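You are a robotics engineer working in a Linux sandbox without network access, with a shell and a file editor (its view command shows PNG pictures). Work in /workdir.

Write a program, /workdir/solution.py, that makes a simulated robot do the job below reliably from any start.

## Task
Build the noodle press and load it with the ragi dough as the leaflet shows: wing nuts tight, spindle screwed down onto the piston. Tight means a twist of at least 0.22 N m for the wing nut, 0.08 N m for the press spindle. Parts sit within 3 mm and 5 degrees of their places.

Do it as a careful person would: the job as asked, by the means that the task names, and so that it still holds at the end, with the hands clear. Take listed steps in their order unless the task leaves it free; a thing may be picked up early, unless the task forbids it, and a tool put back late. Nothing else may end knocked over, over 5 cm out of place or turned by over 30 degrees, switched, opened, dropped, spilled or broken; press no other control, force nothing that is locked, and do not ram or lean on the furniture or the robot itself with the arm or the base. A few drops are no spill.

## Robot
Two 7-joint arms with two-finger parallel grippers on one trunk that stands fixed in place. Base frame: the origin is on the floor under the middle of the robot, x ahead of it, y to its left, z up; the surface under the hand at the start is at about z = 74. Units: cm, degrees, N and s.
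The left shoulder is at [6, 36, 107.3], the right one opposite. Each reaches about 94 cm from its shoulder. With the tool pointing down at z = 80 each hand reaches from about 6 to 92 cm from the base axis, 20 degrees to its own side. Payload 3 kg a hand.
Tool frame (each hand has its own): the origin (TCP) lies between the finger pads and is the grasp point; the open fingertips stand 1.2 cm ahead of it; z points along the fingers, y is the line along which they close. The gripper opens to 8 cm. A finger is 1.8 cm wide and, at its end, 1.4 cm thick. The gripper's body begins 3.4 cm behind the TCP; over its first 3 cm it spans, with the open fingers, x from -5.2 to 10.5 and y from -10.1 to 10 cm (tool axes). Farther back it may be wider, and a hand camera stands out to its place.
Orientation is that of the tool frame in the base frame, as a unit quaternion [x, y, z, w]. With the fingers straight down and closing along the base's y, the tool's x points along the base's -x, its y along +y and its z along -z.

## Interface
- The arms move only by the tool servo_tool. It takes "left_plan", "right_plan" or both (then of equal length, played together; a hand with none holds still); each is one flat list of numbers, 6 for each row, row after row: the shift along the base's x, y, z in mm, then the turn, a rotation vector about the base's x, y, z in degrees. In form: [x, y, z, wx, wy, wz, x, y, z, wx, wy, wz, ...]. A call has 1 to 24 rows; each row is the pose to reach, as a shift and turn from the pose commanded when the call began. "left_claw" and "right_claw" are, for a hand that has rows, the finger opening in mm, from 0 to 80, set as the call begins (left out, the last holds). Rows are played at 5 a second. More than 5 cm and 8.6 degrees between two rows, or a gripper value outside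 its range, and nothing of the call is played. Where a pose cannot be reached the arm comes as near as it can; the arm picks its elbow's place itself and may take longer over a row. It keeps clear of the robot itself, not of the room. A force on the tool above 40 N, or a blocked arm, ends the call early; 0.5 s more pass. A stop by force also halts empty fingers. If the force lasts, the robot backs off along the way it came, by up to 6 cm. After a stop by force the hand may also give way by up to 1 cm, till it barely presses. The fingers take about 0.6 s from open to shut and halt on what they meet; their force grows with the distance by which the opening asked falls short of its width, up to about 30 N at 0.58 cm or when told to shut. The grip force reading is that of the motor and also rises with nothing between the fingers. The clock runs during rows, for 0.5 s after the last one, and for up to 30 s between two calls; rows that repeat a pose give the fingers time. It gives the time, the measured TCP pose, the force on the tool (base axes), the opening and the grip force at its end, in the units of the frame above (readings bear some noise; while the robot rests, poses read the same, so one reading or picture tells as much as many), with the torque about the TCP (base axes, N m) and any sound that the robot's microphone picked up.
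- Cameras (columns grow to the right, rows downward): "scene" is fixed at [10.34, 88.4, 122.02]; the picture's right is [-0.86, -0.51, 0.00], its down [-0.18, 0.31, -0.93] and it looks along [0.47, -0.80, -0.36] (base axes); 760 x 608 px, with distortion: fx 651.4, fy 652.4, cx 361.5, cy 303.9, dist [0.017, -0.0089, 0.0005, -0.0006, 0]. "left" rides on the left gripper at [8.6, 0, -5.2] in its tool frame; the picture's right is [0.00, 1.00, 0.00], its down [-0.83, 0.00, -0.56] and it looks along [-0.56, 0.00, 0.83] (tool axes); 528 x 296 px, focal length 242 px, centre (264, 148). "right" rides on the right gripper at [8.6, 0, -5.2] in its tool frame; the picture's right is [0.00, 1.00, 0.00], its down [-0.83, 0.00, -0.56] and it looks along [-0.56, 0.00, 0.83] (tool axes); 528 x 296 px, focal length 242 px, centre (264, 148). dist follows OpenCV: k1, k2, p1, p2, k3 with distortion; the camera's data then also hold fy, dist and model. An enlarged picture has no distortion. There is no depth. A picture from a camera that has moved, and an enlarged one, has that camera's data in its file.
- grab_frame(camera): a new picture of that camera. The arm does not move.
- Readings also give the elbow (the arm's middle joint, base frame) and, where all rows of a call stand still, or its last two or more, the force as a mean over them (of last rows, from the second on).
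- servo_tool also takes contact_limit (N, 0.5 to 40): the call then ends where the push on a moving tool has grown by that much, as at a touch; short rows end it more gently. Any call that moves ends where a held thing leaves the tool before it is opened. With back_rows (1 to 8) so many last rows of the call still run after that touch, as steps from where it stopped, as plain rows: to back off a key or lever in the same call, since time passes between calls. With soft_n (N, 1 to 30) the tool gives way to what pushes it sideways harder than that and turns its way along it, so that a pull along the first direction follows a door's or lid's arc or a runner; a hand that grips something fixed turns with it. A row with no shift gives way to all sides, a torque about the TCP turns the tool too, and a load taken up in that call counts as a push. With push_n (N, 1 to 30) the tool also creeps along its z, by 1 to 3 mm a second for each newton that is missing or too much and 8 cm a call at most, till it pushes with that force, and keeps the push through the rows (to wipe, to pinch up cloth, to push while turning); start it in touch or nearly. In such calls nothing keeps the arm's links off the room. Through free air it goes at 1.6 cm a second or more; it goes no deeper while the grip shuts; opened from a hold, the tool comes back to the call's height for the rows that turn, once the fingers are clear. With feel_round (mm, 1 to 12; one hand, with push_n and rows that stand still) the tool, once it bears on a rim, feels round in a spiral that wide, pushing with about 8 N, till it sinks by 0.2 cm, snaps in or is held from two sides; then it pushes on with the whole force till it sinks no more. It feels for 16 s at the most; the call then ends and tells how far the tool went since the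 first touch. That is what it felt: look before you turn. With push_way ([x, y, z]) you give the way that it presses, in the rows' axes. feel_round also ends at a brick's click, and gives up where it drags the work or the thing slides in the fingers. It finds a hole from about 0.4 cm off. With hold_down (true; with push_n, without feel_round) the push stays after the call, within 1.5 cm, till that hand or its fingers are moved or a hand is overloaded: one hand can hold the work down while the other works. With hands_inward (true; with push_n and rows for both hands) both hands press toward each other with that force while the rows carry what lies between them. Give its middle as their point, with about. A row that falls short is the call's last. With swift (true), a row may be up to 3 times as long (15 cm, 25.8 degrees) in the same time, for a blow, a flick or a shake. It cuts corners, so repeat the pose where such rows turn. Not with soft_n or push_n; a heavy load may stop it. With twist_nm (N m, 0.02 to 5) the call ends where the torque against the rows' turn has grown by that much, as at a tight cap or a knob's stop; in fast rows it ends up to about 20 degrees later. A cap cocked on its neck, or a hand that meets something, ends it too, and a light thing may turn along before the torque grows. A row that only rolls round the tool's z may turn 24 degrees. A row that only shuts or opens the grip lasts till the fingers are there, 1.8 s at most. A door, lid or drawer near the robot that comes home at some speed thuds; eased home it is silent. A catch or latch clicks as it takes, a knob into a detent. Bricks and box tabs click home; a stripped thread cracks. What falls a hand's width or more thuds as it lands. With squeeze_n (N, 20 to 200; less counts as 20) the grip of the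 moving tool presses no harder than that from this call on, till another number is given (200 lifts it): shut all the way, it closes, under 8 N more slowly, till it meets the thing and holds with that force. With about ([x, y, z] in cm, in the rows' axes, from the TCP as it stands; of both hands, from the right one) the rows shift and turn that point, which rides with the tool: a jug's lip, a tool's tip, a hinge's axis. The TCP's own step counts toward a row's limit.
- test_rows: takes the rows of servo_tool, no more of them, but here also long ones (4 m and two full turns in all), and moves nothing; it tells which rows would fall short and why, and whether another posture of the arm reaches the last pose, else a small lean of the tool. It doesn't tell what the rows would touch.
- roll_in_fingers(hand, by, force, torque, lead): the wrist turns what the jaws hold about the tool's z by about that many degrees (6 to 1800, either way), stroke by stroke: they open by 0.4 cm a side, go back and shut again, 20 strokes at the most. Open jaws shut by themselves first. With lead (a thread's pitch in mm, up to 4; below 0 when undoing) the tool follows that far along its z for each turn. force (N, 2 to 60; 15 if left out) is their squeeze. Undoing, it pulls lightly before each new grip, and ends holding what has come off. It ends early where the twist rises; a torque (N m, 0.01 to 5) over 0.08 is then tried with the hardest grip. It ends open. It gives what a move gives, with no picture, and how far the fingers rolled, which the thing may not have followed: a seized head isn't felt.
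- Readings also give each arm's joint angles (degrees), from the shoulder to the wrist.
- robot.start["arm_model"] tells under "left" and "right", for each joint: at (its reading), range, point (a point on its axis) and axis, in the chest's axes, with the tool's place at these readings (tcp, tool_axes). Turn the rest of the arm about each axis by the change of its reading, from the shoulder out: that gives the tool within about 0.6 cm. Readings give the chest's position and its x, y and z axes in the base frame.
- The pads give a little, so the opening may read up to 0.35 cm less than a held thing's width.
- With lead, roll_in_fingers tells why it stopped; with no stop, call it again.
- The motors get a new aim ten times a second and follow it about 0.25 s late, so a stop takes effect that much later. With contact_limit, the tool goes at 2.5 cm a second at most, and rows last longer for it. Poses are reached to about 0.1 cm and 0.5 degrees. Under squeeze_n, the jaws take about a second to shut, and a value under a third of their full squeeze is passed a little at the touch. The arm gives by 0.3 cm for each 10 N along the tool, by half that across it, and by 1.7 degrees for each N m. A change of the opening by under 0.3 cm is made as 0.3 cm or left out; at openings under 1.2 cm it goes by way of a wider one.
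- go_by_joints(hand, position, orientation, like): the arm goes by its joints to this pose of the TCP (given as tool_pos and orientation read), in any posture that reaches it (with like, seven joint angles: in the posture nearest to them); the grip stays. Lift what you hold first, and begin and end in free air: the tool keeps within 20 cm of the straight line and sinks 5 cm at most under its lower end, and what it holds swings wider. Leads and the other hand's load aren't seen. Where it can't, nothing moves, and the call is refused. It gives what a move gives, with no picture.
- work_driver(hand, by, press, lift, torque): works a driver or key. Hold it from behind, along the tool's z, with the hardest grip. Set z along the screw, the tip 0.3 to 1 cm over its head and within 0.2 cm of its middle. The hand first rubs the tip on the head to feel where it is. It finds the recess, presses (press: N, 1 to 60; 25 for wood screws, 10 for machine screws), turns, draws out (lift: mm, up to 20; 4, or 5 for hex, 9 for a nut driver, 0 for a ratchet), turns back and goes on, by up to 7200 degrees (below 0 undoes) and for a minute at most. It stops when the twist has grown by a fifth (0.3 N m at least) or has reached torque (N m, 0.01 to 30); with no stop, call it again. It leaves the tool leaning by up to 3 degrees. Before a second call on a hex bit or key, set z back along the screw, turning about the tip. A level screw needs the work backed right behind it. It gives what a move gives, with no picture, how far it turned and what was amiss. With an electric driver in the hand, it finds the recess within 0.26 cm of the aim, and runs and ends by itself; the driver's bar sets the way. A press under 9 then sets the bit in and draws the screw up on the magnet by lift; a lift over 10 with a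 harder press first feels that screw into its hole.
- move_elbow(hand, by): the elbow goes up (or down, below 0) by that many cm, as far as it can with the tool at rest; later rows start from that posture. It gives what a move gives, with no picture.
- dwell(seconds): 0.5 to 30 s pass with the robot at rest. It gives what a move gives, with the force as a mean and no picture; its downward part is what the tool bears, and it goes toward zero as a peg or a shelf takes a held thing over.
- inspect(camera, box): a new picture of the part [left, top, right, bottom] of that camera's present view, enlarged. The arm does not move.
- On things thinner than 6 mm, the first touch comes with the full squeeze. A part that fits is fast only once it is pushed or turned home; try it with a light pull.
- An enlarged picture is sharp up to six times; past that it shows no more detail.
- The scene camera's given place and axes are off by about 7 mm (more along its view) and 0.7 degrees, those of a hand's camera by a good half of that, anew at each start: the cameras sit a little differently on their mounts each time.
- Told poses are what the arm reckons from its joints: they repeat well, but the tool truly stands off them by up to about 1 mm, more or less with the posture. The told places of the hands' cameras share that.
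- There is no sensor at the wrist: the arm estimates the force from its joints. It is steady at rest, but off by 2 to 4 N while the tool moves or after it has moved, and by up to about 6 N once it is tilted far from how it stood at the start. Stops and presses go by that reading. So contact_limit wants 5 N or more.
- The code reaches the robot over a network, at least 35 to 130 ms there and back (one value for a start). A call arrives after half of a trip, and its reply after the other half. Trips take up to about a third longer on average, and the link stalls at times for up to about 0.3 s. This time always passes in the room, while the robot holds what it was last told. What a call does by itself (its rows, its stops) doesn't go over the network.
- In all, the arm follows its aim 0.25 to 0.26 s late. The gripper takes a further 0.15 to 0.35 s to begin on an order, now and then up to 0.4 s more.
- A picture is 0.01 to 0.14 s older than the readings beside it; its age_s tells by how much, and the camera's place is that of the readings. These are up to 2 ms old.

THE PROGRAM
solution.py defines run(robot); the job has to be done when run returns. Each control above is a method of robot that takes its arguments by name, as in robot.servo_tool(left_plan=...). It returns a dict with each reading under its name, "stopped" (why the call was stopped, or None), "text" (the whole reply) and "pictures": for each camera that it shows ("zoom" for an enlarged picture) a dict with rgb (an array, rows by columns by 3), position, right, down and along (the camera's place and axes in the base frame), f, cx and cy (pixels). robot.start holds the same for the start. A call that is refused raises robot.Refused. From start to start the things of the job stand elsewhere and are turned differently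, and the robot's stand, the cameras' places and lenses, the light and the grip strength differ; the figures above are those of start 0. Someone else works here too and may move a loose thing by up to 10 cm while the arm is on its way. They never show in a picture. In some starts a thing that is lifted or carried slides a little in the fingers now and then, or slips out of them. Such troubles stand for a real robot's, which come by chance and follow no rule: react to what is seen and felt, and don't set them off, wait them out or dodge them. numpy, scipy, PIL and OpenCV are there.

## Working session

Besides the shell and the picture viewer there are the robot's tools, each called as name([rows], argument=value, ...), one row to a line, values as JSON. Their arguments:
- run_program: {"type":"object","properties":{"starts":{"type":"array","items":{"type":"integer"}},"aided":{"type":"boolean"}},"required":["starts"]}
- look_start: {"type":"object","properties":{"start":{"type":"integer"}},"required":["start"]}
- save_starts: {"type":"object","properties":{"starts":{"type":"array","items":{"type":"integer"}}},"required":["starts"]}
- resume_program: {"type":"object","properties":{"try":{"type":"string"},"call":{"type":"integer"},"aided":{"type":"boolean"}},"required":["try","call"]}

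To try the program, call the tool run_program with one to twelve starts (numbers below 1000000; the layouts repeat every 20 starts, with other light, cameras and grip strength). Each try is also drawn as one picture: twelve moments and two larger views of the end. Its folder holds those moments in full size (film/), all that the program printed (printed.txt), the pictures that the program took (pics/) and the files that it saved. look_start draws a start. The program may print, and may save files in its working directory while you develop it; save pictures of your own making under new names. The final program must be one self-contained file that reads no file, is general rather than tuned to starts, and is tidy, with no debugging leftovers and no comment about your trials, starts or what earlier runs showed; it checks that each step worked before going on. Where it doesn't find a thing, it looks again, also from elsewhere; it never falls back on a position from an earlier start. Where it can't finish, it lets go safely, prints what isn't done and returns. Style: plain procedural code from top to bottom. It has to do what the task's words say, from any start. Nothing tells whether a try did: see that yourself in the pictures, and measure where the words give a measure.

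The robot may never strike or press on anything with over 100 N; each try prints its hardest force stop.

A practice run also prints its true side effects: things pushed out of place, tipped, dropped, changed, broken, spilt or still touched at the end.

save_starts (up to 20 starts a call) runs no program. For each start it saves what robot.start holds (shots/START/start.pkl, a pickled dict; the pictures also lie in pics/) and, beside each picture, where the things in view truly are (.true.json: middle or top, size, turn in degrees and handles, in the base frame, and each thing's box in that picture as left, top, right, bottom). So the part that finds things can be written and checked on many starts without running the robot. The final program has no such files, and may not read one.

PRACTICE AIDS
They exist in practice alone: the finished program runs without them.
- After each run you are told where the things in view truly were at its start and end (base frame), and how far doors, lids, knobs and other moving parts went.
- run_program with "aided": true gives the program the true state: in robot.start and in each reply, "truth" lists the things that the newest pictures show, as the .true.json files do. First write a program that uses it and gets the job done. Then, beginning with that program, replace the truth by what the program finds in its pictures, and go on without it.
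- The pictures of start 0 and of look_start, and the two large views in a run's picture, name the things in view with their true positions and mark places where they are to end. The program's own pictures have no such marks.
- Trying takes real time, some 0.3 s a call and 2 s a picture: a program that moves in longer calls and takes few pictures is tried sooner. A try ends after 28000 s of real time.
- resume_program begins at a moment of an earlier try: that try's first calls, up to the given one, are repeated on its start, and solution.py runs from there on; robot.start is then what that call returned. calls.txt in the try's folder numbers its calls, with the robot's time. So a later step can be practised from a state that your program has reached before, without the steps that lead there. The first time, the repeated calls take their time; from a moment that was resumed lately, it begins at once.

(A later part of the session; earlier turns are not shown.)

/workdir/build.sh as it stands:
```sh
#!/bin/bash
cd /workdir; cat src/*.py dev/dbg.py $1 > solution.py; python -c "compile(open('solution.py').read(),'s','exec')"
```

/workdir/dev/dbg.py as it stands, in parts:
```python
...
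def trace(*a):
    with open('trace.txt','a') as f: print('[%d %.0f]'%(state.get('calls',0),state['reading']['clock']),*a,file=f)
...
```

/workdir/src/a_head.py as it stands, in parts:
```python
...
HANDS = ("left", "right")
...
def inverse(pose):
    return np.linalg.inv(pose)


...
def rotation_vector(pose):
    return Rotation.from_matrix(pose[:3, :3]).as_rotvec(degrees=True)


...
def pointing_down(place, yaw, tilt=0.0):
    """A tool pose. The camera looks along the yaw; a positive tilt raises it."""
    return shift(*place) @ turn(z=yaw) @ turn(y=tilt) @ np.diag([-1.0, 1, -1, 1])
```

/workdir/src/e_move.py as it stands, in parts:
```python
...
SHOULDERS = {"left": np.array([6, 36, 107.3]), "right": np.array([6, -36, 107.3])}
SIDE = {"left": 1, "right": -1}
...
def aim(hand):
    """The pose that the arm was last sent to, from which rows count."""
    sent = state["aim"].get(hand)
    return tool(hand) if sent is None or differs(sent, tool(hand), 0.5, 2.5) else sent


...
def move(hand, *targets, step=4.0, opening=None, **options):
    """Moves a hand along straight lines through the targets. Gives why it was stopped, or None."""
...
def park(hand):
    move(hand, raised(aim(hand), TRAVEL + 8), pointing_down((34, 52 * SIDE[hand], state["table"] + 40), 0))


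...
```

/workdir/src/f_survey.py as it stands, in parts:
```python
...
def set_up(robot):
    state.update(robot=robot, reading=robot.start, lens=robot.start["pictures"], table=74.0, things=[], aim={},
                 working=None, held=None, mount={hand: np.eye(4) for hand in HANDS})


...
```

run_program(starts=[4,7], aided=true)

```text
start 4: the program ran to its end; ended at 557 s after 332 calls; force stops 0; side effects: none; picture: runs/026_start4/film.png
truly, at the start (base frame, cm): press base middle [48.0, 25.0, 82.0], turned -90.0 degrees; steel noodle dish middle [31.1, 40.6, 75.2], turned 25.0 degrees; barrel cradle middle [54.7, 43.6, 75.8], turned -84.0 degrees; head plate middle [58.4, 61.8, 75.0], turned -173.0 degrees; press barrel middle [58.3, -0.7, 77.0], turned -36.0 degrees; noodle die middle [29.7, -4.9, 74.6], turned -76.0 degrees; ragi dough middle [31.7, 6.5, 75.9], turned -91.0 degrees; brass piston middle [32.2, 24.2, 75.6], turned 50.0 degrees; black press leg middle [51.3, -17.0, 76.7], turned -45.0 degrees; steel press sleeve middle [48.3, 3.3, 77.1], turned -16.0 degrees; black press leg middle [43.2, -2.1, 76.7], turned 57.0 degrees; steel press sleeve middle [40.5, 8.4, 77.1], turned -57.0 degrees; black press leg middle [55.9, -12.5, 76.7], turned -178.0 degrees; steel press sleeve middle [37.3, -16.4, 77.1], turned 48.0 degrees; wing nut middle [52.1, 10.9, 74.9], turned -21.0 degrees; wing nut middle [49.1, -4.7, 74.9], turned -67.0 degrees
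truly, at the end (base frame, cm): press base middle [48.0, 25.0, 82.0], turned -90.0 degrees; steel noodle dish middle [48.0, 24.9, 77.0], turned -8.0 degrees; barrel cradle middle [47.2, 26.5, 81.7], turned 30.0 degrees; head plate middle [58.4, 61.8, 75.0], turned -173.0 degrees; press barrel middle [48.0, 25.0, 83.9], turned -9.0 degrees; noodle die middle [47.9, 25.1, 81.8], turned -49.0 degrees; ragi dough middle [47.7, 25.0, 82.9], turned -60.0 degrees; brass piston middle [32.2, 24.2, 75.6], turned 50.0 degrees; black press leg middle [54.8, 25.0, 78.5], turned -58.0 degrees; steel press sleeve middle [48.3, 3.3, 77.1], turned -16.0 degrees; black press leg middle [44.6, 19.2, 78.5], turned 68.0 degrees; steel press sleeve middle [40.5, 8.4, 77.1], turned -57.0 degrees; black press leg middle [44.5, 30.9, 78.5], turned -143.0 degrees; steel press sleeve middle [37.3, -16.4, 77.1], turned 48.0 degrees; wing nut middle [52.1, 10.9, 74.9], turned -21.0 degrees; wing nut middle [49.1, -4.7, 74.9], turned -67.0 degrees
FAILED 8 piston

start 7: the program ran to its end; ended at 820 s after 642 calls; force stops 0; side effects: none; picture: runs/026_start7/film.png
truly, at the start (base frame, cm): press base middle [65.6, 15.7, 82.0], turned -91.0 degrees; steel noodle dish middle [47.3, 29.6, 75.2], turned 160.0 degrees; barrel cradle middle [72.5, 33.6, 75.8], turned -89.0 degrees; head plate middle [80.0, 53.3, 75.0], turned -100.0 degrees; press barrel middle [72.1, -12.6, 77.0], turned -139.0 degrees; noodle die middle [52.1, -22.8, 74.6], turned 100.0 degrees; ragi dough middle [49.8, -2.7, 75.9], turned -77.0 degrees; brass piston middle [69.8, -0.5, 75.6], turned -20.0 degrees; black press leg middle [43.2, 6.9, 76.7], turned -44.0 degrees; steel press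 sleeve middle [79.3, 13.8, 77.1], turned 37.0 degrees; black press leg middle [61.8, -24.6, 76.7], turned -165.0 degrees; steel press sleeve middle [78.9, -21.9, 77.1], turned -62.0 degrees; black press leg middle [61.6, -3.4, 76.7], turned 56.0 degrees; steel press sleeve middle [79.7, 3.2, 77.1], turned -42.0 degrees; wing nut middle [51.7, 18.8, 74.9], turned 47.0 degrees; wing nut middle [58.8, -10.2, 74.9], turned 175.0 degrees
truly, at the end (base frame, cm): press base middle [65.6, 15.7, 82.0], turned -91.0 degrees; steel noodle dish middle [65.5, 15.5, 77.0], turned 158.0 degrees; barrel cradle middle [67.3, 15.7, 81.7], turned -91.0 degrees; head plate middle [80.0, 53.3, 75.0], turned -100.0 degrees; press barrel middle [65.5, 15.6, 83.9], turned -61.0 degrees; brass piston middle [65.6, 15.6, 86.1], turned -15.0 degrees; black press leg middle [72.4, 15.6, 78.5], turned -22.0 degrees; steel press sleeve middle [72.4, 15.6, 85.2], turned -8.0 degrees; black press leg middle [62.1, 9.8, 78.5], turned -134.0 degrees; steel press sleeve middle [62.3, 21.6, 85.2], turned -6.0 degrees; black press leg middle [62.2, 21.7, 78.5], turned 72.0 degrees; steel press sleeve middle [50.0, -6.1, 75.7], turned -12.0 degrees; wing nut middle [51.7, 18.8, 74.9], turned 47.0 degrees; wing nut middle [58.8, -10.2, 74.9], turned 175.0 degrees; wing nut middle [48.9, 13.4, 74.9], turned -17.0 degrees; press spindle middle [59.8, 49.6, 79.0], turned -84.0 degrees
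FAILED 11 sleeve
```

```bash
cd /workdir; sed -n '/===== 7/,$p' runs/026_start4/trace.txt | cut -c1-170; sed -n '/===== 9/,$p' runs/026_start7/trace.txt | grep -v "^\S* \S* sight\|err \[.*\] \[.*\]$" | cut -c1-170
```

```text
[201 315] ===== 7 dough
[203 319] sight dough   0.17  -0.01  -0.03 rv [-0.05  0.04  4.55] 0.99
[205 320] sight dough   0.01  -0.00  -0.04 rv [-0.03  0.05 -3.28] 0.98
[210 327] STOP stopped in row 2 (left hand): the held thing left the tool; the commanded pose is now the measured o
[210 327] gripped p [31.59  6.55 77.16] rv [ -0.12  -0.12 -45.9 ] F [0.9, -0.1, 1.3] Tz 0.04 gap 3.28 3.1
[211 327] held dough  -0.04   0.02   0.04 rv [-0.06 -0.08 -0.  ] 0.90 gap 3.28 TRUE err [-0.02  0.03  0.08] in tool [-0.11  0.05  1.26] tilt 0/0.1
[213 328] held dough  -0.03  -0.04   0.01 rv [ 0.03 -0.06  0.  ] 0.92 gap 3.28 TRUE err [0.02 0.04 0.04] in tool [-0.1   0.01  1.23] tilt 0/0.1
[215 332] held dough  -0.02   0.03   0.05 rv [-0.04 -0.04  0.  ] 0.97 gap 3.28 TRUE err [ 0.02 -0.04 -0.05] in tool [-0.12 -0.05  1.19] tilt 0/0.1
[217 332] press   0.03   0.03  -0.05 rv [ 0.01  0.01 -0.09] 0.88
[218 334] err [-0.01 -0.    0.38] [-0.1   0.07  0.  ]
[220 337] down 0.03 p [47.76 25.12 88.27] rv [ -0.23   0.   -15.17] F [0.4, -0.8, 0.7] Tz 0.03 gap 3.28 3.2
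[223 340] seated dough  -0.24  -0.08  -0.15 rv [-0.97  0.23  0.05] 0.95
[223 340] saved s07 at call 223
[223 340] ===== 8 piston
[225 343] sight piston   0.12   0.04  -0.00 rv [-0.02  0.03  1.92] 0.98
[226 345]    > left hand out of reach, approached as far as the arm can: row 3 (row 3: joint 4 at its end (1 is at the shoulder); short by 1.4 cm and 0.0 degrees)
[227 345] sight piston   0.00  -0.05   0.01 rv [-0.03  0.03 -2.69] 0.96
[228 346]    > left hand out of reach, approached as far as the arm can: row 1 (row 1: the arm would meet the robot's body; short by 0.4 cm and 0.0 degrees)
[233 357] look_for 0 piston  32.21  24.20  73.85 rv [-0.02 -0.01 -0.87] 0.86
[236 366] sight piston   0.05   0.02   0.11 rv [-0.03  0.04  1.97] 0.98
[237 367]    > left hand out of reach, approached as far as the arm can: row 3 (row 3: joint 4 at its end (1 is at the shoulder); short by 1.6 cm and 0.0 degrees)
[238 367] sight piston  -0.06   0.02   0.13 rv [-0.05  0.03 -2.07] 0.96
[239 368]    > left hand out of reach, approached as far as the arm can: row 1 (row 1: the arm would meet the robot's body; short by 0.5 cm and 0.0 degrees)
[244 379] look_for 0 piston  32.19  24.23  73.81 rv [-0.   -0.   -2.03] 0.89
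[247 388] sight piston   0.09   0.02   0.14 rv [-0.02  0.02  2.37] 0.98
[248 389]    > left hand out of reach, approached as far as the arm can: row 3 (row 3: joint 4 at its end (1 is at the shoulder); short by 1.6 cm and 0.0 degrees)
[249 389] sight piston  -0.11   0.01   0.19 rv [-0.03  0.02  1.63] 0.98
[250 390]    > left hand out of reach, approached as far as the arm can: row 1 (row 1: the arm would meet the robot's body; short by 0.4 cm and 0.0 degrees)
[255 400] look_for 0 piston  32.22  24.25  73.78 rv [-0.01 -0.   -4.18] 0.85
[258 409] sight piston   0.04   0.02   0.18 rv [-0.03  0.02  2.86] 0.97
[259 411]    > left hand out of reach, approached as far as the arm can: row 3 (row 3: joint 4 at its end (1 is at the shoulder); short by 1.6 cm and 0.0 degrees)
[260 411] sight piston  -0.10   0.01   0.19 rv [-0.03  0.01  2.31] 0.98
[261 412]    > left hand out of reach, approached as far as the arm can: row 1 (row 1: the arm would meet the robot's body; short by 0.5 cm and 0.0 degrees)
[266 423] look_for 0 piston  32.18  24.23  73.86 rv [ 0.02 -0.01 -0.16] 0.89
[269 432] sight piston   0.07   0.01   0.12 rv [-0.03  0.04  1.98] 0.98
[270 434]    > left hand out of reach, approached as far as the arm can: row 3 (row 3: joint 4 at its end (1 is at the shoulder); short by 1.5 cm and 0.0 degrees)
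[271 434] sight piston  -0.08   0.01   0.12 rv [-0.05  0.03 -1.  ] 0.96
[272 435]    > left hand out of reach, approached as far as the arm can: row 1 (row 1: the arm would meet the robot's body; short by 0.4 cm and 0.0 degrees)
[277 446] look_for 0 piston  32.19  24.21  73.83 rv [-0.   -0.02 -1.84] 0.88
[280 455] sight piston   0.06   0.04   0.12 rv [-0.04  0.04  1.67] 0.97
[281 457]    > left hand out of reach, approached as far as the arm can: row 3 (row 3: joint 4 at its end (1 is at the shoulder); short by 1.6 cm and 0.0 degrees)
[282 457] sight piston  -0.09   0.04   0.14 rv [-0.02  0.02  2.52] 0.97
[283 458]    > left hand out of reach, approached as far as the arm can: row 1 (row 1: the arm would meet the robot's body; short by 0.4 cm and 0.0 degrees)
[288 469] look_for 0 piston  32.20  24.24  73.80 rv [-0.01 -0.02 -2.51] 0.87
[291 478] sight piston   0.05   0.03   0.19 rv [-0.02  0.02  3.12] 0.98
[292 479]    > left hand out of reach, approached as far as the arm can: row 3 (row 3: joint 4 at its end (1 is at the shoulder); short by 1.6 cm and 0.0 degrees)
[293 479] sight piston  -0.12  -0.01   0.20 rv [-0.02  0.02  2.3 ] 0.96
[294 480]    > left hand out of reach, approached as far as the arm can: row 1 (row 1: the arm would meet the robot's body; short by 0.5 cm and 0.0 degrees)
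[299 491] look_for 0 piston  32.20  24.25  73.78 rv [ 0.   -0.01 -2.76] 0.91
[302 500] sight piston   0.05   0.00   0.18 rv [-0.03  0.03  2.08] 0.97
[303 502]    > left hand out of reach, approached as far as the arm can: row 3 (row 3: joint 4 at its end (1 is at the shoulder); short by 1.5 cm and 0.0 degrees)
[304 502] sight piston  -0.12   0.00   0.22 rv [-0.03  0.01  2.18] 0.97
[305 503]    > left hand out of reach, approached as far as the arm can: row 1 (row 1: the arm would meet the robot's body; short by 0.5 cm and 0.0 degrees)
[310 513] look_for 0 piston  32.22  24.23  73.82 rv [-0.01 -0.01 -2.34] 0.88
[313 522] sight piston   0.03   0.02   0.16 rv [-0.02  0.03  2.71] 0.98
[314 524]    > left hand out of reach, approached as far as the arm can: row 3 (row 3: joint 4 at its end (1 is at the shoulder); short by 1.6 cm and 0.0 degrees)
[315 524] sight piston  -0.12   0.01   0.17 rv [-0.02  0.02  1.72] 0.97
[316 525]    > left hand out of reach, approached as far as the arm can: row 1 (row 1: the arm would meet the robot's body; short by 0.5 cm and 0.0 degrees)
[321 535] look_for 0 piston  32.20  24.24  73.79 rv [ 0.01 -0.01 -0.84] 0.89
[324 544] sight piston   0.06   0.01   0.15 rv [-0.04  0.03  0.15] 0.99
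[325 546]    > left hand out of reach, approached as far as the arm can: row 3 (row 3: joint 4 at its end (1 is at the shoulder); short by 1.6 cm and 0.0 degrees)
[326 546] sight piston  -0.10   0.02   0.21 rv [-0.05  0.01 -0.77] 0.97
[327 547]    > left hand out of reach, approached as far as the arm can: row 1 (row 1: the arm would meet the robot's body; short by 0.4 cm and 0.0 degrees)
[332 557] look_for 0 piston  32.19  24.22  73.80 rv [ 0.   -0.01 -1.69] 0.90
[332 557] FAILED
[270 395] ===== 9 sleeve
[276 403] gripped p [79.36 13.85 79.48] rv [-0.12  0.   28.82] F [-1.0, 1.8, 0.4] Tz 0.13 gap 1.75 41.5
[277 403] held sleeve   0.01  -0.03  -0.03 rv [-0.12  0.04  0.22] 0.98 gap 1.75 TRUE err [ 0.11 -0.01 -0.02] in tool [ 0.08 -0.01  2.38] tilt 0/0.1
[279 404] held sleeve   0.01  -0.02  -0.01 rv [ 0.11  0.14 -0.14] 1.00 gap 1.75 TRUE err [ 0.13 -0.03 -0.01] in tool [ 0.11 -0.06  2.38] tilt 0/0.2
[281 407] held sleeve   0.00   0.04  -0.00 rv [ 0.01  0.02 -0.17] 0.95 gap 1.75 TRUE err [ 0.07 -0.03 -0.04] in tool [ 0.06 -0.03  2.35] tilt 0/0.2
[283 407] press  -0.00   0.02   0.02 rv [-0.    0.01  0.03] 0.84
[285 411] STOP stopped in row 11 (left hand): the force on the tool changed by as much as was asked; the commanded 
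[286 413] stuck -1.14 p [72.38 15.58 94.31] rv [  0.    -0.34 -15.29] F [-2.5, 2.0, 7.6] Tz 0.19 gap 1.75 41.0
[287 416] wiggle 0.06 -0.25 p [72.39 15.6  94.06] rv [  0.    -0.34 -15.29] F [-0.2, 2.8, -1.0] Tz 0.11 gap 1.75 41.1
[289 421] down -0.01 p [72.39 15.6  87.61] rv [ -0.11  -0.34 -15.29] F [0.2, 1.7, -0.5] Tz 0.15 gap 1.75 41.0
[292 424] seated sleeve  -0.01  -0.05   0.00 rv [-0.02  0.09 -0.03] 0.82
[292 424] saved s09 at call 292
[292 424] ===== 10 sleeve
[292 424] relay sleeve right cost -0.49 tip 0 spot [ 45.18 -21.05] good 1.50
[299 439] gripped p [ 78.78 -21.89  79.5 ] rv [ 0.23 -0.11  2.52] F [0.0, 0.7, -0.6] Tz 0.17 gap 1.75 40.8
[300 439] held sleeve  -0.00   0.04  -0.05 rv [ 0.05 -0.27 -0.04] 0.95 gap 1.75 TRUE err [-0.   -0.12  0.01] in tool [-0.11 -0.02  2.4 ] tilt 0/0.3
[302 440] held sleeve  -0.00  -0.03  -0.01 rv [-0.01  0.25 -0.22] 0.90 gap 1.75 TRUE err [ 0.02 -0.12 -0.03] in tool [-0.08 -0.05  2.35] tilt 0/0.2
[304 444] held sleeve   0.00   0.03  -0.01 rv [-0.11  0.08 -0.12] 0.90 gap 1.75 TRUE err [ 0.01 -0.14  0.04] in tool [-0.09 -0.04  2.41] tilt 0/0.2
[306 447] STOP stopped in row 7 (right hand): the force on the tool changed by as much as was asked; the commanded 
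[306 447] put -0.01 p [ 45.09 -21.07  79.48] rv [ 0.23 -0.35 22.15] F [0.5, 0.4, 0.1] Tz 0.26 gap 1.75 41.2
[316 466] gripped p [ 45.29 -21.07  79.48] rv [  0.    -0.24 -52.31] F [-0.8, 1.3, -0.2] Tz 0.17 gap 1.75 40.9
[317 466] held sleeve  -0.00  -0.01  -0.02 rv [0.29 0.02 0.08] 0.92 gap 1.75 TRUE err [ 0.05 -0.03  0.02] in tool [ 0.12 -0.03  2.38] tilt 0/0.3
[319 467] held sleeve   0.00  -0.01   0.00 rv [-0.11 -0.01 -0.22] 1.00 gap 1.75 TRUE err [ 0.05 -0.    0.01] in tool [ 0.11 -0.01  2.37] tilt 0/0.2
[321 471] held sleeve   0.00  -0.05   0.01 rv [ 0.01  0.16 -0.13] 0.96 gap 1.75 TRUE err [-0.   -0.04  0.02] in tool [ 0.07 -0.09  2.39] tilt 0/0.2
[323 471] press  -0.00  -0.00   0.03 rv [ 0.01 -0.    0.02] 0.81
[326 478] down -0.04 p [62.35 21.6  87.57] rv [  0.34  -0.69 -15.63] F [-0.1, 0.7, 0.2] Tz 0.21 gap 1.75 40.8
[329 482] seated sleeve  -0.03  -0.03   0.08 rv [-0.01  0.03 -0.02] 0.96
[329 482] saved s10 at call 329
[329 482] ===== 11 sleeve
[329 482] relay sleeve left cost -0.10 tip 0 spot [ 45.18 -21.05] good 1.48
[335 490] gripped p [79.86  3.14 79.55] rv [ -3.24 -14.13 -24.66] F [-0.2, 1.7, 0.3] Tz 0.04 gap 1.79 41.2
[336 490] held sleeve   0.00  -0.04  -0.07 rv [ 0.03  0.46 -0.02] 0.92 gap 1.79 TRUE err [ 0.11 -0.01 -0.07] in tool [ 0.77 -0.01  2.33] tilt 0/0.5
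[338 491] held sleeve   0.00  -0.00  -0.02 rv [-0.11 -0.17  0.04] 0.92 gap 1.79 TRUE err [ 0.08 -0.07 -0.01] in tool [ 0.74 -0.06  2.37] tilt 0/0.3
[340 496] held sleeve   0.00   0.02  -0.02 rv [ 0.16  0.15 -0.  ] 0.99 gap 1.79 TRUE err [ 0.09 -0.05 -0.01] in tool [ 0.76 -0.03  2.35] tilt 0/0.6
[342 500] STOP stopped in row 9 (left hand): the force on the tool changed by as much as was asked; the commanded p
[342 500] put -0.10 p [ 45.2  -21.21  79.54] rv [ -8.12 -12.6  -64.22] F [-0.7, 1.0, 0.0] Tz 0.05 gap 1.79 41.1
[352 517] gripped p [ 44.95 -20.92  79.47] rv [ 0.35 -0.35 25.77] F [1.8, -0.6, 0.4] Tz 0.16 gap 1.67 41.0
[353 517] held sleeve   0.00   0.19   0.02 rv [ 0.07 -0.32 -0.46] 0.98 gap 1.67 TRUE err [ 0.03 -0.1  -0.01] in tool [-0.04 -0.01  2.37] tilt 0/0.3
[355 518] held sleeve  -0.00  -0.04  -0.02 rv [-0.04  0.22 -0.  ] 0.90 gap 1.67 TRUE err [ 0.03 -0.05 -0.03] in tool [-0.03 -0.    2.33] tilt 0/0.1
[356 522] STOP stopped in row 14 (right hand): the held thing left the tool; the commanded pose is now the measured
[356 522]    > heard: thud
[365 539] look_for 0 sleeve  59.58   1.47  74.86 rv [-57.76  75.94  57.73] 0.82
[365 539] relay sleeve left cost 1.50 tip 0 spot [45.18 31.45] good 1.21
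[371 554] gripped p [59.9   2.18 75.67] rv [ 41.7   32.25 -98.37] F [-2.1, 2.5, -0.2] Tz -0.06 gap 1.75 41.2
[372 554] held sleeve   0.01   0.03   0.03 rv [ 0.2   1.33 -0.57] 1.00 gap 1.75 TRUE err [-0.08  0.03 -0.08] in tool [1.04 0.02 2.19] tilt 90/88.7
[374 555] held sleeve   0.00   0.00  -0.04 rv [0.31 0.1  0.79] 0.97 gap 1.75 TRUE err [-0.05 -0.04 -0.08] in tool [ 1.09 -0.05  2.15] tilt 90/88.7
[377 561] held sleeve  -0.43  -0.07   0.93 rv [ 1.39 -2.11  2.14] 0.86 gap 1.75 TRUE err [ 0.47  0.02 -0.91] in tool [ 1.08 -0.07  2.29] tilt 90/89.1
[379 565] put -0.67 p [47.71 32.15 75.99] rv [-6.15 47.67 14.43] F [0.3, 1.1, 0.2] Tz 0.28 gap 1.75 41.0
[381 567] relay sleeve left cost -0.50 tip 90 spot [ 45.18 -21.05] good 1.31
[387 578] gripped p [42.86 30.67 75.63] rv [  3.12 -23.03  14.81] F [-0.9, 1.7, 0.0] Tz 0.03 gap 1.75 41.1
[388 578] held sleeve  -0.00  -0.07   0.07 rv [-0.07 -0.58 -0.52] 0.98 gap 1.75 TRUE err [-0.25 -0.05  0.13] in tool [-2.12 -0.05  1.7 ] tilt 90/89.4
[390 579] held sleeve  -0.01  -0.02  -0.03 rv [ 0.12  0.01 -0.02] 0.84 gap 1.75 TRUE err [-0.27 -0.02  0.19] in tool [-2.15 -0.04  1.72] tilt 90/89.4
[392 589] STOP stopped in row 12 (left hand): the held thing left the tool; the commanded pose is now the measured 
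[392 589]    > heard: thud, thud
[395 594]    > left hand out of reach, approached as far as the arm can: row 8 (row 8: the arm is stretched; short by 1.0 cm and 7.0 degrees)
[397 595]    > left hand out of reach, approached as far as the arm can: row 2 (row 2: the arm is stretched; short by 2.9 cm and 0.0 degrees)
[402 607] look_for 0 sleeve  36.17 -38.35  74.90 rv [-89.43  53.6   89.43] 0.37
[402 607] look_for 0 sleeve  37.61 -10.90  74.85 rv [-69.15  69.37  69.15] 0.32
[402 607] look_for 0 sleeve  49.90  -9.85  74.91 rv [-47.27  80.71  47.26] 0.27
[402 607] look_for 0 sleeve  39.44 -21.82  75.08 rv [-69.37  69.22  69.38] 0.25
[402 607] look_for 0 sleeve  33.89 -14.97  75.05 rv [-68.94  69.52  68.92] 0.24
[402 607] look_for 0 sleeve  33.16 -32.73  74.90 rv [-89.57  53.48  89.57] 0.20
[402 607] look_for 0 sleeve  36.82 -26.81  74.90 rv [-69.21  69.35  69.19] 0.20
[402 607] look_for 0 sleeve  30.32 -38.83  74.00 rv [ 0.   -0.    0.46] 0.18
[402 607] look_for 0 sleeve  37.75 -32.77  74.90 rv [-94.15  49.02  94.14] 0.16
[402 607] look_for 0 sleeve  51.82 -10.84  74.03 rv [ 0.   -0.   -0.46] 0.14
[402 607] look_for 0 sleeve  55.30 -11.14  74.01 rv [ 0.   -0.   -0.67] 0.11
[402 607] look_for 0 sleeve  53.32 -11.48  74.03 rv [0.01 0.01 0.5 ] 0.09
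[402 607] look_for 0 sleeve  47.10 -12.84  74.00 rv [-0.   -0.    0.35] 0.07
[402 607] look_for 0 sleeve  58.78 -30.66  74.90 rv [-71.97  67.51  71.97] 0.00
[435 639] look_for 1 sleeve  19.99  51.54  74.90 rv [-0.24 90.02  0.24] 0.72
[435 639] relay sleeve left cost -0.50 tip -90 spot [ 45.18 -21.05] good 1.08
[439 652] look_for 0 sleeve  27.31  41.54  74.90 rv [-69.13  69.38  69.13] 0.56
[439 652] relay sleeve left cost -0.50 tip 90 spot [ 45.18 -21.05] good 1.30
[440 657]    > left hand out of reach, approached as far as the arm can: row 9 (row 9: joint 2, 4 at its end (1 is at the shoulder); short by 1.1 cm and 8.0 degrees)
[441 658]    > left hand out of reach, approached as far as the arm can: row 1 (row 1: joint 2, 4 at its end (1 is at the shoulder); short by 1.1 cm and 6.0 degrees)
[444 660] look_for 0 sleeve  17.68  42.25  74.93 rv [-69.34  69.24  69.34] 0.73
[444 660] relay sleeve left cost -0.50 tip -90 spot [ 45.18 -21.05] good 1.08
[447 670]    > left hand out of reach, approached as far as the arm can: row 7 (row 7: the arm would meet the robot's body; short by 1.3 cm and 5.0 degrees)
[449 671]    > left hand out of reach, approached as far as the arm can: row 2 (row 2: the arm would meet the robot's body; short by 2.8 cm and 6.0 degrees)
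[451 672]    > left hand out of reach, approached as far as the arm can: row 2 (row 2: the arm would meet the robot's body; short by 1.2 cm and 7.0 degrees)
< truncated lines 148-239 >
... the arm would meet the robot's body; short by 0.5 cm and 3.0 degrees)
[546 746]    > left hand out of reach, approached as far as the arm can: row 1 (row 1: the arm would meet the robot's body; short by 0.5 cm and 3.0 degrees)
[547 747]    > left hand out of reach, approached as far as the arm can: row 1 (row 1: the arm would meet the robot's body; short by 0.5 cm and 3.0 degrees)
[548 748]    > left hand out of reach, approached as far as the arm can: row 1 (row 1: the arm would meet the robot's body; short by 0.5 cm and 3.0 degrees)
[549 749]    > left hand out of reach, approached as far as the arm can: row 1 (row 1: the arm would meet the robot's body; short by 0.5 cm and 3.0 degrees)
[550 749]    > left hand out of reach, approached as far as the arm can: row 1 (row 1: the arm would meet the robot's body; short by 0.5 cm and 3.0 degrees)
[551 750]    > left hand out of reach, approached as far as the arm can: row 1 (row 1: the arm would meet the robot's body; short by 0.5 cm and 3.0 degrees)
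[552 751]    > left hand out of reach, approached as far as the arm can: row 1 (row 1: the arm would meet the robot's body; short by 0.5 cm and 3.0 degrees)
[553 752]    > left hand out of reach, approached as far as the arm can: row 1 (row 1: the arm would meet the robot's body; short by 0.5 cm and 3.0 degrees)
[554 752]    > left hand out of reach, approached as far as the arm can: row 1 (row 1: the arm would meet the robot's body; short by 0.5 cm and 3.0 degrees)
[555 753]    > left hand out of reach, approached as far as the arm can: row 1 (row 1: the arm would meet the robot's body; short by 0.5 cm and 3.0 degrees)
[556 754]    > left hand out of reach, approached as far as the arm can: row 1 (row 1: the arm would meet the robot's body; short by 0.5 cm and 3.0 degrees)
[557 755]    > left hand out of reach, approached as far as the arm can: row 1 (row 1: the arm would meet the robot's body; short by 0.5 cm and 3.0 degrees)
[558 755]    > left hand out of reach, approached as far as the arm can: row 1 (row 1: the arm would meet the robot's body; short by 0.5 cm and 3.0 degrees)
[559 756]    > left hand out of reach, approached as far as the arm can: row 1 (row 1: the arm would meet the robot's body; short by 0.5 cm and 3.0 degrees)
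[560 757]    > left hand out of reach, approached as far as the arm can: row 1 (row 1: the arm would meet the robot's body; short by 0.5 cm and 3.0 degrees)
[561 758]    > left hand out of reach, approached as far as the arm can: row 1 (row 1: the arm would meet the robot's body; short by 0.5 cm and 3.0 degrees)
[562 758]    > left hand out of reach, approached as far as the arm can: row 1 (row 1: the arm would meet the robot's body; short by 0.5 cm and 3.0 degrees)
[563 759]    > left hand out of reach, approached as far as the arm can: row 1 (row 1: the arm would meet the robot's body; short by 0.5 cm and 3.0 degrees)
[564 760]    > left hand out of reach, approached as far as the arm can: row 1 (row 1: the arm would meet the robot's body; short by 0.5 cm and 3.0 degrees)
[565 760]    > left hand out of reach, approached as far as the arm can: row 1 (row 1: the arm would meet the robot's body; short by 0.5 cm and 3.0 degrees)
[566 761]    > left hand out of reach, approached as far as the arm can: row 1 (row 1: the arm would meet the robot's body; short by 0.5 cm and 3.0 degrees)
[567 762]    > left hand out of reach, approached as far as the arm can: row 1 (row 1: the arm would meet the robot's body; short by 0.5 cm and 3.0 degrees)
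[568 763]    > left hand out of reach, approached as far as the arm can: row 1 (row 1: the arm would meet the robot's body; short by 0.5 cm and 3.0 degrees)
[569 764]    > left hand out of reach, approached as far as the arm can: row 1 (row 1: the arm would meet the robot's body; short by 0.5 cm and 3.0 degrees)
[570 764]    > left hand out of reach, approached as far as the arm can: row 1 (row 1: the arm would meet the robot's body; short by 0.5 cm and 3.0 degrees)
[571 765]    > left hand out of reach, approached as far as the arm can: row 1 (row 1: the arm would meet the robot's body; short by 0.5 cm and 3.0 degrees)
[572 766]    > left hand out of reach, approached as far as the arm can: row 1 (row 1: the arm would meet the robot's body; short by 0.5 cm and 3.0 degrees)
[573 766]    > left hand out of reach, approached as far as the arm can: row 1 (row 1: the arm would meet the robot's body; short by 0.5 cm and 3.0 degrees)
[574 767]    > left hand out of reach, approached as far as the arm can: row 1 (row 1: the arm would meet the robot's body; short by 0.5 cm and 3.0 degrees)
[575 768]    > left hand out of reach, approached as far as the arm can: row 1 (row 1: the arm would meet the robot's body; short by 0.5 cm and 3.0 degrees)
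[576 769]    > left hand out of reach, approached as far as the arm can: row 1 (row 1: the arm would meet the robot's body; short by 0.5 cm and 3.0 degrees)
[577 770]    > left hand out of reach, approached as far as the arm can: row 1 (row 1: the arm would meet the robot's body; short by 0.5 cm and 3.0 degrees)
[578 771]    > left hand out of reach, approached as far as the arm can: row 2 (row 2: the arm would meet the robot's body; short by 1.7 cm and 7.0 degrees)
[579 771] look_for 0 sleeve  25.46  26.51  74.91 rv [-69.12  69.39  69.12] 0.68
[579 771] relay sleeve left cost 1.50 tip 0 spot [ 45.18 -21.05] good 1.06
[580 775]    > left hand out of reach, approached as far as the arm can: row 2 (row 2: the arm would meet the robot's body; short by 1.0 cm and 7.0 degrees)
[581 776]    > left hand out of reach, approached as far as the arm can: row 1 (row 1: the arm would meet the robot's body; short by 1.0 cm and 7.0 degrees)
[582 776]    > left hand out of reach, approached as far as the arm can: row 1 (row 1: the arm would meet the robot's body; short by 1.1 cm and 7.0 degrees)
[584 777]    > left hand out of reach, approached as far as the arm can: row 1 (row 1: the arm would meet the robot's body; short by 1.2 cm and 7.0 degrees)
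[586 778]    > left hand out of reach, approached as far as the arm can: row 1 (row 1: the arm would meet the robot's body; short by 0.5 cm and 3.0 degrees)
[587 779]    > left hand out of reach, approached as far as the arm can: row 1 (row 1: the arm would meet the robot's body; short by 0.5 cm and 3.0 degrees)
[588 780]    > left hand out of reach, approached as far as the arm can: row 1 (row 1: the arm would meet the robot's body; short by 0.5 cm and 3.0 degrees)
[589 780]    > left hand out of reach, approached as far as the arm can: row 1 (row 1: the arm would meet the robot's body; short by 0.5 cm and 3.0 degrees)
[590 781]    > left hand out of reach, approached as far as the arm can: row 1 (row 1: the arm would meet the robot's body; short by 0.5 cm and 3.0 degrees)
[591 782]    > left hand out of reach, approached as far as the arm can: row 1 (row 1: the arm would meet the robot's body; short by 0.5 cm and 3.0 degrees)
[592 783]    > left hand out of reach, approached as far as the arm can: row 1 (row 1: the arm would meet the robot's body; short by 0.5 cm and 3.0 degrees)
[593 784]    > left hand out of reach, approached as far as the arm can: row 1 (row 1: the arm would meet the robot's body; short by 0.5 cm and 3.0 degrees)
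[594 784]    > left hand out of reach, approached as far as the arm can: row 1 (row 1: the arm would meet the robot's body; short by 0.5 cm and 3.0 degrees)
[595 785]    > left hand out of reach, approached as far as the arm can: row 1 (row 1: the arm would meet the robot's body; short by 0.5 cm and 3.0 degrees)
[596 786]    > left hand out of reach, approached as far as the arm can: row 1 (row 1: the arm would meet the robot's body; short by 0.5 cm and 3.0 degrees)
[597 786]    > left hand out of reach, approached as far as the arm can: row 1 (row 1: the arm would meet the robot's body; short by 0.5 cm and 3.0 degrees)
[598 787]    > left hand out of reach, approached as far as the arm can: row 1 (row 1: the arm would meet the robot's body; short by 0.5 cm and 3.0 degrees)
[599 788]    > left hand out of reach, approached as far as the arm can: row 1 (row 1: the arm would meet the robot's body; short by 0.5 cm and 3.0 degrees)
[600 789]    > left hand out of reach, approached as far as the arm can: row 1 (row 1: the arm would meet the robot's body; short by 0.5 cm and 3.0 degrees)
[601 789]    > left hand out of reach, approached as far as the arm can: row 1 (row 1: the arm would meet the robot's body; short by 0.5 cm and 3.0 degrees)
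[602 790]    > left hand out of reach, approached as far as the arm can: row 1 (row 1: the arm would meet the robot's body; short by 0.5 cm and 3.0 degrees)
[603 791]    > left hand out of reach, approached as far as the arm can: row 1 (row 1: the arm would meet the robot's body; short by 0.5 cm and 3.0 degrees)
[604 792]    > left hand out of reach, approached as far as the arm can: row 1 (row 1: the arm would meet the robot's body; short by 0.5 cm and 3.0 degrees)
[605 792]    > left hand out of reach, approached as far as the arm can: row 1 (row 1: the arm would meet the robot's body; short by 0.5 cm and 3.0 degrees)
[606 793]    > left hand out of reach, approached as far as the arm can: row 1 (row 1: the arm would meet the robot's body; short by 0.5 cm and 3.0 degrees)
[607 794]    > left hand out of reach, approached as far as the arm can: row 1 (row 1: the arm would meet the robot's body; short by 0.5 cm and 3.0 degrees)
[608 795]    > left hand out of reach, approached as far as the arm can: row 1 (row 1: the arm would meet the robot's body; short by 0.5 cm and 3.0 degrees)
[609 795]    > left hand out of reach, approached as far as the arm can: row 1 (row 1: the arm would meet the robot's body; short by 0.5 cm and 3.0 degrees)
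[610 796]    > left hand out of reach, approached as far as the arm can: row 1 (row 1: the arm would meet the robot's body; short by 0.5 cm and 3.0 degrees)
[611 797]    > left hand out of reach, approached as far as the arm can: row 1 (row 1: the arm would meet the robot's body; short by 0.5 cm and 3.0 degrees)
[612 798]    > left hand out of reach, approached as far as the arm can: row 1 (row 1: the arm would meet the robot's body; short by 0.5 cm and 3.0 degrees)
[613 798]    > left hand out of reach, approached as far as the arm can: row 1 (row 1: the arm would meet the robot's body; short by 0.5 cm and 3.0 degrees)
[614 799]    > left hand out of reach, approached as far as the arm can: row 1 (row 1: the arm would meet the robot's body; short by 0.5 cm and 3.0 degrees)
[615 800]    > left hand out of reach, approached as far as the arm can: row 1 (row 1: the arm would meet the robot's body; short by 0.5 cm and 3.0 degrees)
[616 801]    > left hand out of reach, approached as far as the arm can: row 1 (row 1: the arm would meet the robot's body; short by 0.5 cm and 3.0 degrees)
[617 801]    > left hand out of reach, approached as far as the arm can: row 1 (row 1: the arm would meet the robot's body; short by 0.5 cm and 3.0 degrees)
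[618 802]    > left hand out of reach, approached as far as the arm can: row 1 (row 1: the arm would meet the robot's body; short by 0.5 cm and 3.0 degrees)
[619 803]    > left hand out of reach, approached as far as the arm can: row 1 (row 1: the arm would meet the robot's body; short by 0.5 cm and 3.0 degrees)
[620 804]    > left hand out of reach, approached as far as the arm can: row 1 (row 1: the arm would meet the robot's body; short by 0.5 cm and 3.0 degrees)
[621 804]    > left hand out of reach, approached as far as the arm can: row 1 (row 1: the arm would meet the robot's body; short by 0.5 cm and 3.0 degrees)
[622 805]    > left hand out of reach, approached as far as the arm can: row 1 (row 1: the arm would meet the robot's body; short by 0.5 cm and 3.0 degrees)
[623 806]    > left hand out of reach, approached as far as the arm can: row 1 (row 1: the arm would meet the robot's body; short by 0.5 cm and 3.0 degrees)
[624 806]    > left hand out of reach, approached as far as the arm can: row 1 (row 1: the arm would meet the robot's body; short by 0.5 cm and 3.0 degrees)
[625 807]    > left hand out of reach, approached as far as the arm can: row 1 (row 1: the arm would meet the robot's body; short by 0.5 cm and 3.0 degrees)
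[626 808]    > left hand out of reach, approached as far as the arm can: row 1 (row 1: the arm would meet the robot's body; short by 0.5 cm and 3.0 degrees)
[627 809]    > left hand out of reach, approached as far as the arm can: row 1 (row 1: the arm would meet the robot's body; short by 0.5 cm and 3.0 degrees)
[628 810]    > left hand out of reach, approached as far as the arm can: row 1 (row 1: the arm would meet the robot's body; short by 0.5 cm and 3.0 degrees)
[629 810]    > left hand out of reach, approached as far as the arm can: row 1 (row 1: the arm would meet the robot's body; short by 0.5 cm and 3.0 degrees)
[630 811]    > left hand out of reach, approached as far as the arm can: row 1 (row 1: the arm would meet the robot's body; short by 0.5 cm and 3.0 degrees)
[631 812]    > left hand out of reach, approached as far as the arm can: row 1 (row 1: the arm would meet the robot's body; short by 0.5 cm and 3.0 degrees)
[632 812]    > left hand out of reach, approached as far as the arm can: row 1 (row 1: the arm would meet the robot's body; short by 0.5 cm and 3.0 degrees)
[633 813]    > left hand out of reach, approached as far as the arm can: row 1 (row 1: the arm would meet the robot's body; short by 0.5 cm and 3.0 degrees)
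[634 814]    > left hand out of reach, approached as far as the arm can: row 1 (row 1: the arm would meet the robot's body; short by 0.5 cm and 3.0 degrees)
[635 815]    > left hand out of reach, approached as far as the arm can: row 1 (row 1: the arm would meet the robot's body; short by 0.5 cm and 3.0 degrees)
[636 815]    > left hand out of reach, approached as far as the arm can: row 1 (row 1: the arm would meet the robot's body; short by 0.5 cm and 3.0 degrees)
[637 816]    > left hand out of reach, approached as far as the arm can: row 1 (row 1: the arm would meet the robot's body; short by 0.5 cm and 3.0 degrees)
[638 817]    > left hand out of reach, approached as far as the arm can: row 1 (row 1: the arm would meet the robot's body; short by 0.5 cm and 3.0 degrees)
[639 818]    > left hand out of reach, approached as far as the arm can: row 1 (row 1: the arm would meet the robot's body; short by 0.5 cm and 3.0 degrees)
[640 818]    > left hand out of reach, approached as far as the arm can: row 1 (row 1: the arm would meet the robot's body; short by 0.5 cm and 3.0 degrees)
[641 820]    > left hand out of reach, approached as far as the arm can: row 2 (row 2: the arm would meet the robot's body; short by 1.7 cm and 7.0 degrees)
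[642 820] look_for 0 sleeve  25.46  26.51  74.91 rv [-69.11  69.4   69.1 ] 0.68
[642 820] FAILED
```

```bash
cd /workdir && grep -A4 "===== 8" runs/017_start4/trace.txt | cut -c1-140; cat > dev/x12.py <<'E'
def run(robot):
    set_up(robot)
    def test(hand,poses):
        start=aim(hand); rows=[np.r_[10*(p[:3,3]-start[:3,3]),rotation_vector(p@inverse(start))] for p in poses]
        t=time.time()
        try: r=robot.test_rows(**{hand+'_plan':[float(v) for v in np.ravel(rows)]})
        except robot.Refused as e: return 'REF '+str(e)
        return str({k:v for k,v in r.items() if k not in('pictures',) and not k.startswith(('left_','right_','chest'))})[:700]+' %.2f'%(time.time()-t)
    park('right')
    for p in ((50,20,77),(32.2,24.2,77),(30,36,77),(33,36,77),(95,20,77)):
        trace(p,test('left',[pointing_down((*p[:2],96),0),pointing_down(p,0)]))
    trace('yaw',test('left',[pointing_down((50,20,96),a) for a in (80,160,240,320)]))
    for hand in HANDS:
        park(HANDS[hand=='left']); move(hand,pointing_down((50,20*SIDE[hand],100),0))
        for z in (75.5,79.5,96):
            out=[]
            for a in range(-80,41,20):
                ok=[]
                for r in (24,26,28,30,32,34,36,40,50,60,70):
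                    p=SHOULDERS[hand][:2]+r*np.array([np.cos(np.radians(a)),np.sin(np.radians(a))*SIDE[hand]])
                    t=test(hand,[pointing_down((*p,96),a*SIDE[hand]),pointing_down((*p,z),a*SIDE[hand])])
                    ok.append('x' if 'short' in t else '.')
                out.append('%d:%s'%(a,''.join(ok)))
            trace(hand,z,' '.join(out))
E
./build.sh dev/x12.py
```

```text
[233 341] ===== 8 piston
[235 344] sight piston   0.10  -0.07  -0.03 rv [-0.03  0.03  0.23] 0.99
[237 347] sight piston   0.00   0.01  -0.00 rv [-0.04  0.01  1.44] 0.96
[239 351] gripped p [32.2  24.14 77.03] rv [  0.     0.35 -30.13] F [0.7, -1.5, 1.2] Tz -0.01 gap 1.54 36.5
[240 351] held piston   0.03  -0.03  -0.01 rv [ 0.53 -0.03  0.09] 0.93
```

run_program(starts=[4], aided=true)

```text
start 4: the program ran to its end; ended at 46 s after 473 calls; force stops 0; side effects: none; picture: runs/027_start4/film.png
truly, at the start (base frame, cm): press base middle [48.0, 25.0, 82.0], turned -90.0 degrees; steel noodle dish middle [31.1, 40.6, 75.2], turned 25.0 degrees; barrel cradle middle [54.7, 43.6, 75.8], turned -84.0 degrees; head plate middle [58.4, 61.8, 75.0], turned -173.0 degrees; press barrel middle [58.3, -0.7, 77.0], turned -36.0 degrees; noodle die middle [29.7, -4.9, 74.6], turned -76.0 degrees; ragi dough middle [31.7, 6.5, 75.9], turned -91.0 degrees; brass piston middle [32.2, 24.2, 75.6], turned 50.0 degrees; black press leg middle [51.3, -17.0, 76.7], turned -45.0 degrees; steel press sleeve middle [48.3, 3.3, 77.1], turned -16.0 degrees; black press leg middle [43.2, -2.1, 76.7], turned 57.0 degrees; steel press sleeve middle [40.5, 8.4, 77.1], turned -57.0 degrees; black press leg middle [55.9, -12.5, 76.7], turned -178.0 degrees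; steel press sleeve middle [37.3, -16.4, 77.1], turned 48.0 degrees; wing nut middle [52.1, 10.9, 74.9], turned -21.0 degrees; wing nut middle [49.1, -4.7, 74.9], turned -67.0 degrees
truly, at the end (base frame, cm): press base middle [48.0, 25.0, 82.0], turned -90.0 degrees; steel noodle dish middle [31.1, 40.6, 75.2], turned 25.0 degrees; barrel cradle middle [54.7, 43.6, 75.8], turned -84.0 degrees; head plate middle [58.4, 61.8, 75.0], turned -173.0 degrees; press barrel middle [58.3, -0.7, 77.0], turned -36.0 degrees; noodle die middle [29.7, -4.9, 74.6], turned -76.0 degrees; ragi dough middle [31.7, 6.5, 75.9], turned -91.0 degrees; brass piston middle [32.2, 24.2, 75.6], turned 50.0 degrees; black press leg middle [51.3, -17.0, 76.7], turned -45.0 degrees; steel press sleeve middle [48.3, 3.3, 77.1], turned -16.0 degrees; black press leg middle [43.2, -2.1, 76.7], turned 57.0 degrees; steel press sleeve middle [40.5, 8.4, 77.1], turned -57.0 degrees; black press leg middle [55.9, -12.5, 76.7], turned -178.0 degrees; steel press sleeve middle [37.3, -16.4, 77.1], turned 48.0 degrees; wing nut middle [52.1, 10.9, 74.9], turned -21.0 degrees; wing nut middle [49.1, -4.7, 74.9], turned -67.0 degrees
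```

```bash
cd /workdir && cut -c1-900 runs/027_start4/trace.txt | head -20
```

```text
[1 3] (50, 20, 77) {'stopped': None, 'text': 'every row is in reach', 'every row is in reach': '', 'truth': [{'name': 'press base', 'centre': [48.0, 25.0, 82.0], 'size': [17.6, 17.6, 15.9], 'yaw': -90.0, 'tilt': 0, 'foot_top_z': [74.0, 89.9]}, {'name': 'steel noodle dish', 'centre': [31.1, 40.6, 75.2], 'size': [10.0, 9.8, 2.4], 'yaw': 25.0, 'tilt': 0, 'foot_top_z': [74.0, 76.4]}, {'name': 'barrel cradle', 'centre': [54.7, 43.6, 75.8], 'size': [14.4, 12.8, 0.8], 'yaw': -84.0, 'tilt': 0, 'foot_top_z': [75.4, 76.2]}, {'name': 'head plate', 'centre': [58.4, 61.8, 75.0], 'size': [14.4, 12.8, 2.0], 'yaw': -173.0, 'tilt': 0, 'foot_top_z': [74.0, 76.0]}, {'name': 'press barrel', 'centre': [58.3, -0.7, 77.0], 'size': [ 0.06
[1 3] (32.2, 24.2, 77) {'stopped': None, 'text': 'every row is in reach', 'every row is in reach': '', 'truth': [{'name': 'press base', 'centre': [48.0, 25.0, 82.0], 'size': [17.6, 17.6, 15.9], 'yaw': -90.0, 'tilt': 0, 'foot_top_z': [74.0, 89.9]}, {'name': 'steel noodle dish', 'centre': [31.1, 40.6, 75.2], 'size': [10.0, 9.8, 2.4], 'yaw': 25.0, 'tilt': 0, 'foot_top_z': [74.0, 76.4]}, {'name': 'barrel cradle', 'centre': [54.7, 43.6, 75.8], 'size': [14.4, 12.8, 0.8], 'yaw': -84.0, 'tilt': 0, 'foot_top_z': [75.4, 76.2]}, {'name': 'head plate', 'centre': [58.4, 61.8, 75.0], 'size': [14.4, 12.8, 2.0], 'yaw': -173.0, 'tilt': 0, 'foot_top_z': [74.0, 76.0]}, {'name': 'press barrel', 'centre': [58.3, -0.7, 77.0], 'size': [ 0.20
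[1 3] (30, 36, 77) {'stopped': None, 'text': 'left hand would fall short: row 2 (row 2: joint 2, 4 at its end (1 is at the shoulder); short by 17.6 cm and 0.0 degrees; another posture of the arm reaches the last pose)', 'left hand would fall short': 'row 2 (row 2: joint 2, 4 at its end (1 is at the shoulder); short by 17.6 cm and 0.0 degrees; another posture of the arm reaches the last pose)', 'truth': [{'name': 'press base', 'centre': [48.0, 25.0, 82.0], 'size': [17.6, 17.6, 15.9], 'yaw': -90.0, 'tilt': 0, 'foot_top_z': [74.0, 89.9]}, {'name': 'steel noodle dish', 'centre': [31.1, 40.6, 75.2], 'size': [10.0, 9.8, 2.4], 'yaw': 25.0, 'tilt': 0, 'foot_top_z': [74.0, 76.4]}, {'name': 'barrel cradle', 'centre': [5 0.19
[1 3] (33, 36, 77) {'stopped': None, 'text': 'every row is in reach', 'every row is in reach': '', 'truth': [{'name': 'press base', 'centre': [48.0, 25.0, 82.0], 'size': [17.6, 17.6, 15.9], 'yaw': -90.0, 'tilt': 0, 'foot_top_z': [74.0, 89.9]}, {'name': 'steel noodle dish', 'centre': [31.1, 40.6, 75.2], 'size': [10.0, 9.8, 2.4], 'yaw': 25.0, 'tilt': 0, 'foot_top_z': [74.0, 76.4]}, {'name': 'barrel cradle', 'centre': [54.7, 43.6, 75.8], 'size': [14.4, 12.8, 0.8], 'yaw': -84.0, 'tilt': 0, 'foot_top_z': [75.4, 76.2]}, {'name': 'head plate', 'centre': [58.4, 61.8, 75.0], 'size': [14.4, 12.8, 2.0], 'yaw': -173.0, 'tilt': 0, 'foot_top_z': [74.0, 76.0]}, {'name': 'press barrel', 'centre': [58.3, -0.7, 77.0], 'size': [ 0.20
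[1 3] (95, 20, 77) {'stopped': None, 'text': 'left hand would fall short: row 1, 2 (row 1: the arm is stretched; short by 11.0 cm and 0.0 degrees; no clear posture reaches the last pose from here)', 'left hand would fall short': 'row 1, 2 (row 1: the arm is stretched; short by 11.0 cm and 0.0 degrees; no clear posture reaches the last pose from here)', 'truth': [{'name': 'press base', 'centre': [48.0, 25.0, 82.0], 'size': [17.6, 17.6, 15.9], 'yaw': -90.0, 'tilt': 0, 'foot_top_z': [74.0, 89.9]}, {'name': 'steel noodle dish', 'centre': [31.1, 40.6, 75.2], 'size': [10.0, 9.8, 2.4], 'yaw': 25.0, 'tilt': 0, 'foot_top_z': [74.0, 76.4]}, {'name': 'barrel cradle', 'centre': [54.7, 43.6, 75.8], 'size': [14.4, 12.8, 0.8 0.22
[1 3] yaw {'stopped': None, 'text': 'left hand would fall short: row 2 (row 2: joint 2, 7 at its end (1 is at the shoulder); short by 0.2 cm and 10.0 degrees; another posture of the arm reaches the last pose)', 'left hand would fall short': 'row 2 (row 2: joint 2, 7 at its end (1 is at the shoulder); short by 0.2 cm and 10.0 degrees; another posture of the arm reaches the last pose)', 'truth': [{'name': 'press base', 'centre': [48.0, 25.0, 82.0], 'size': [17.6, 17.6, 15.9], 'yaw': -90.0, 'tilt': 0, 'foot_top_z': [74.0, 89.9]}, {'name': 'steel noodle dish', 'centre': [31.1, 40.6, 75.2], 'size': [10.0, 9.8, 2.4], 'yaw': 25.0, 'tilt': 0, 'foot_top_z': [74.0, 76.4]}, {'name': 'barrel cradle', 'centre': [5 0.25
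[3 6] left 75.5 -80:x........xx -60:x.......... -40:x.......... -20:x.......... 0:x.......... 20:x.......... 40:x..........
[3 6] left 79.5 -80:x........xx -60:x.......... -40:x.......... -20:x.......... 0:x.......... 20:x.......... 40:x..........
[3 6] left 96 -80:.........xx -60:........... -40:........... -20:........... 0:........... 20:........... 40:...........
[5 29] right 75.5 -80:x........xx -60:x.......... -40:x.......... -20:x.......... 0:x.......... 20:x.......... 40:x..........
[5 29] right 79.5 -80:x........xx -60:x.......... -40:x.......... -20:x.......... 0:x.......... 20:x.......... 40:x..........
[5 29] right 96 -80:.........xx -60:........... -40:........... -20:........... 0:........... 20:........... 40:...........
```

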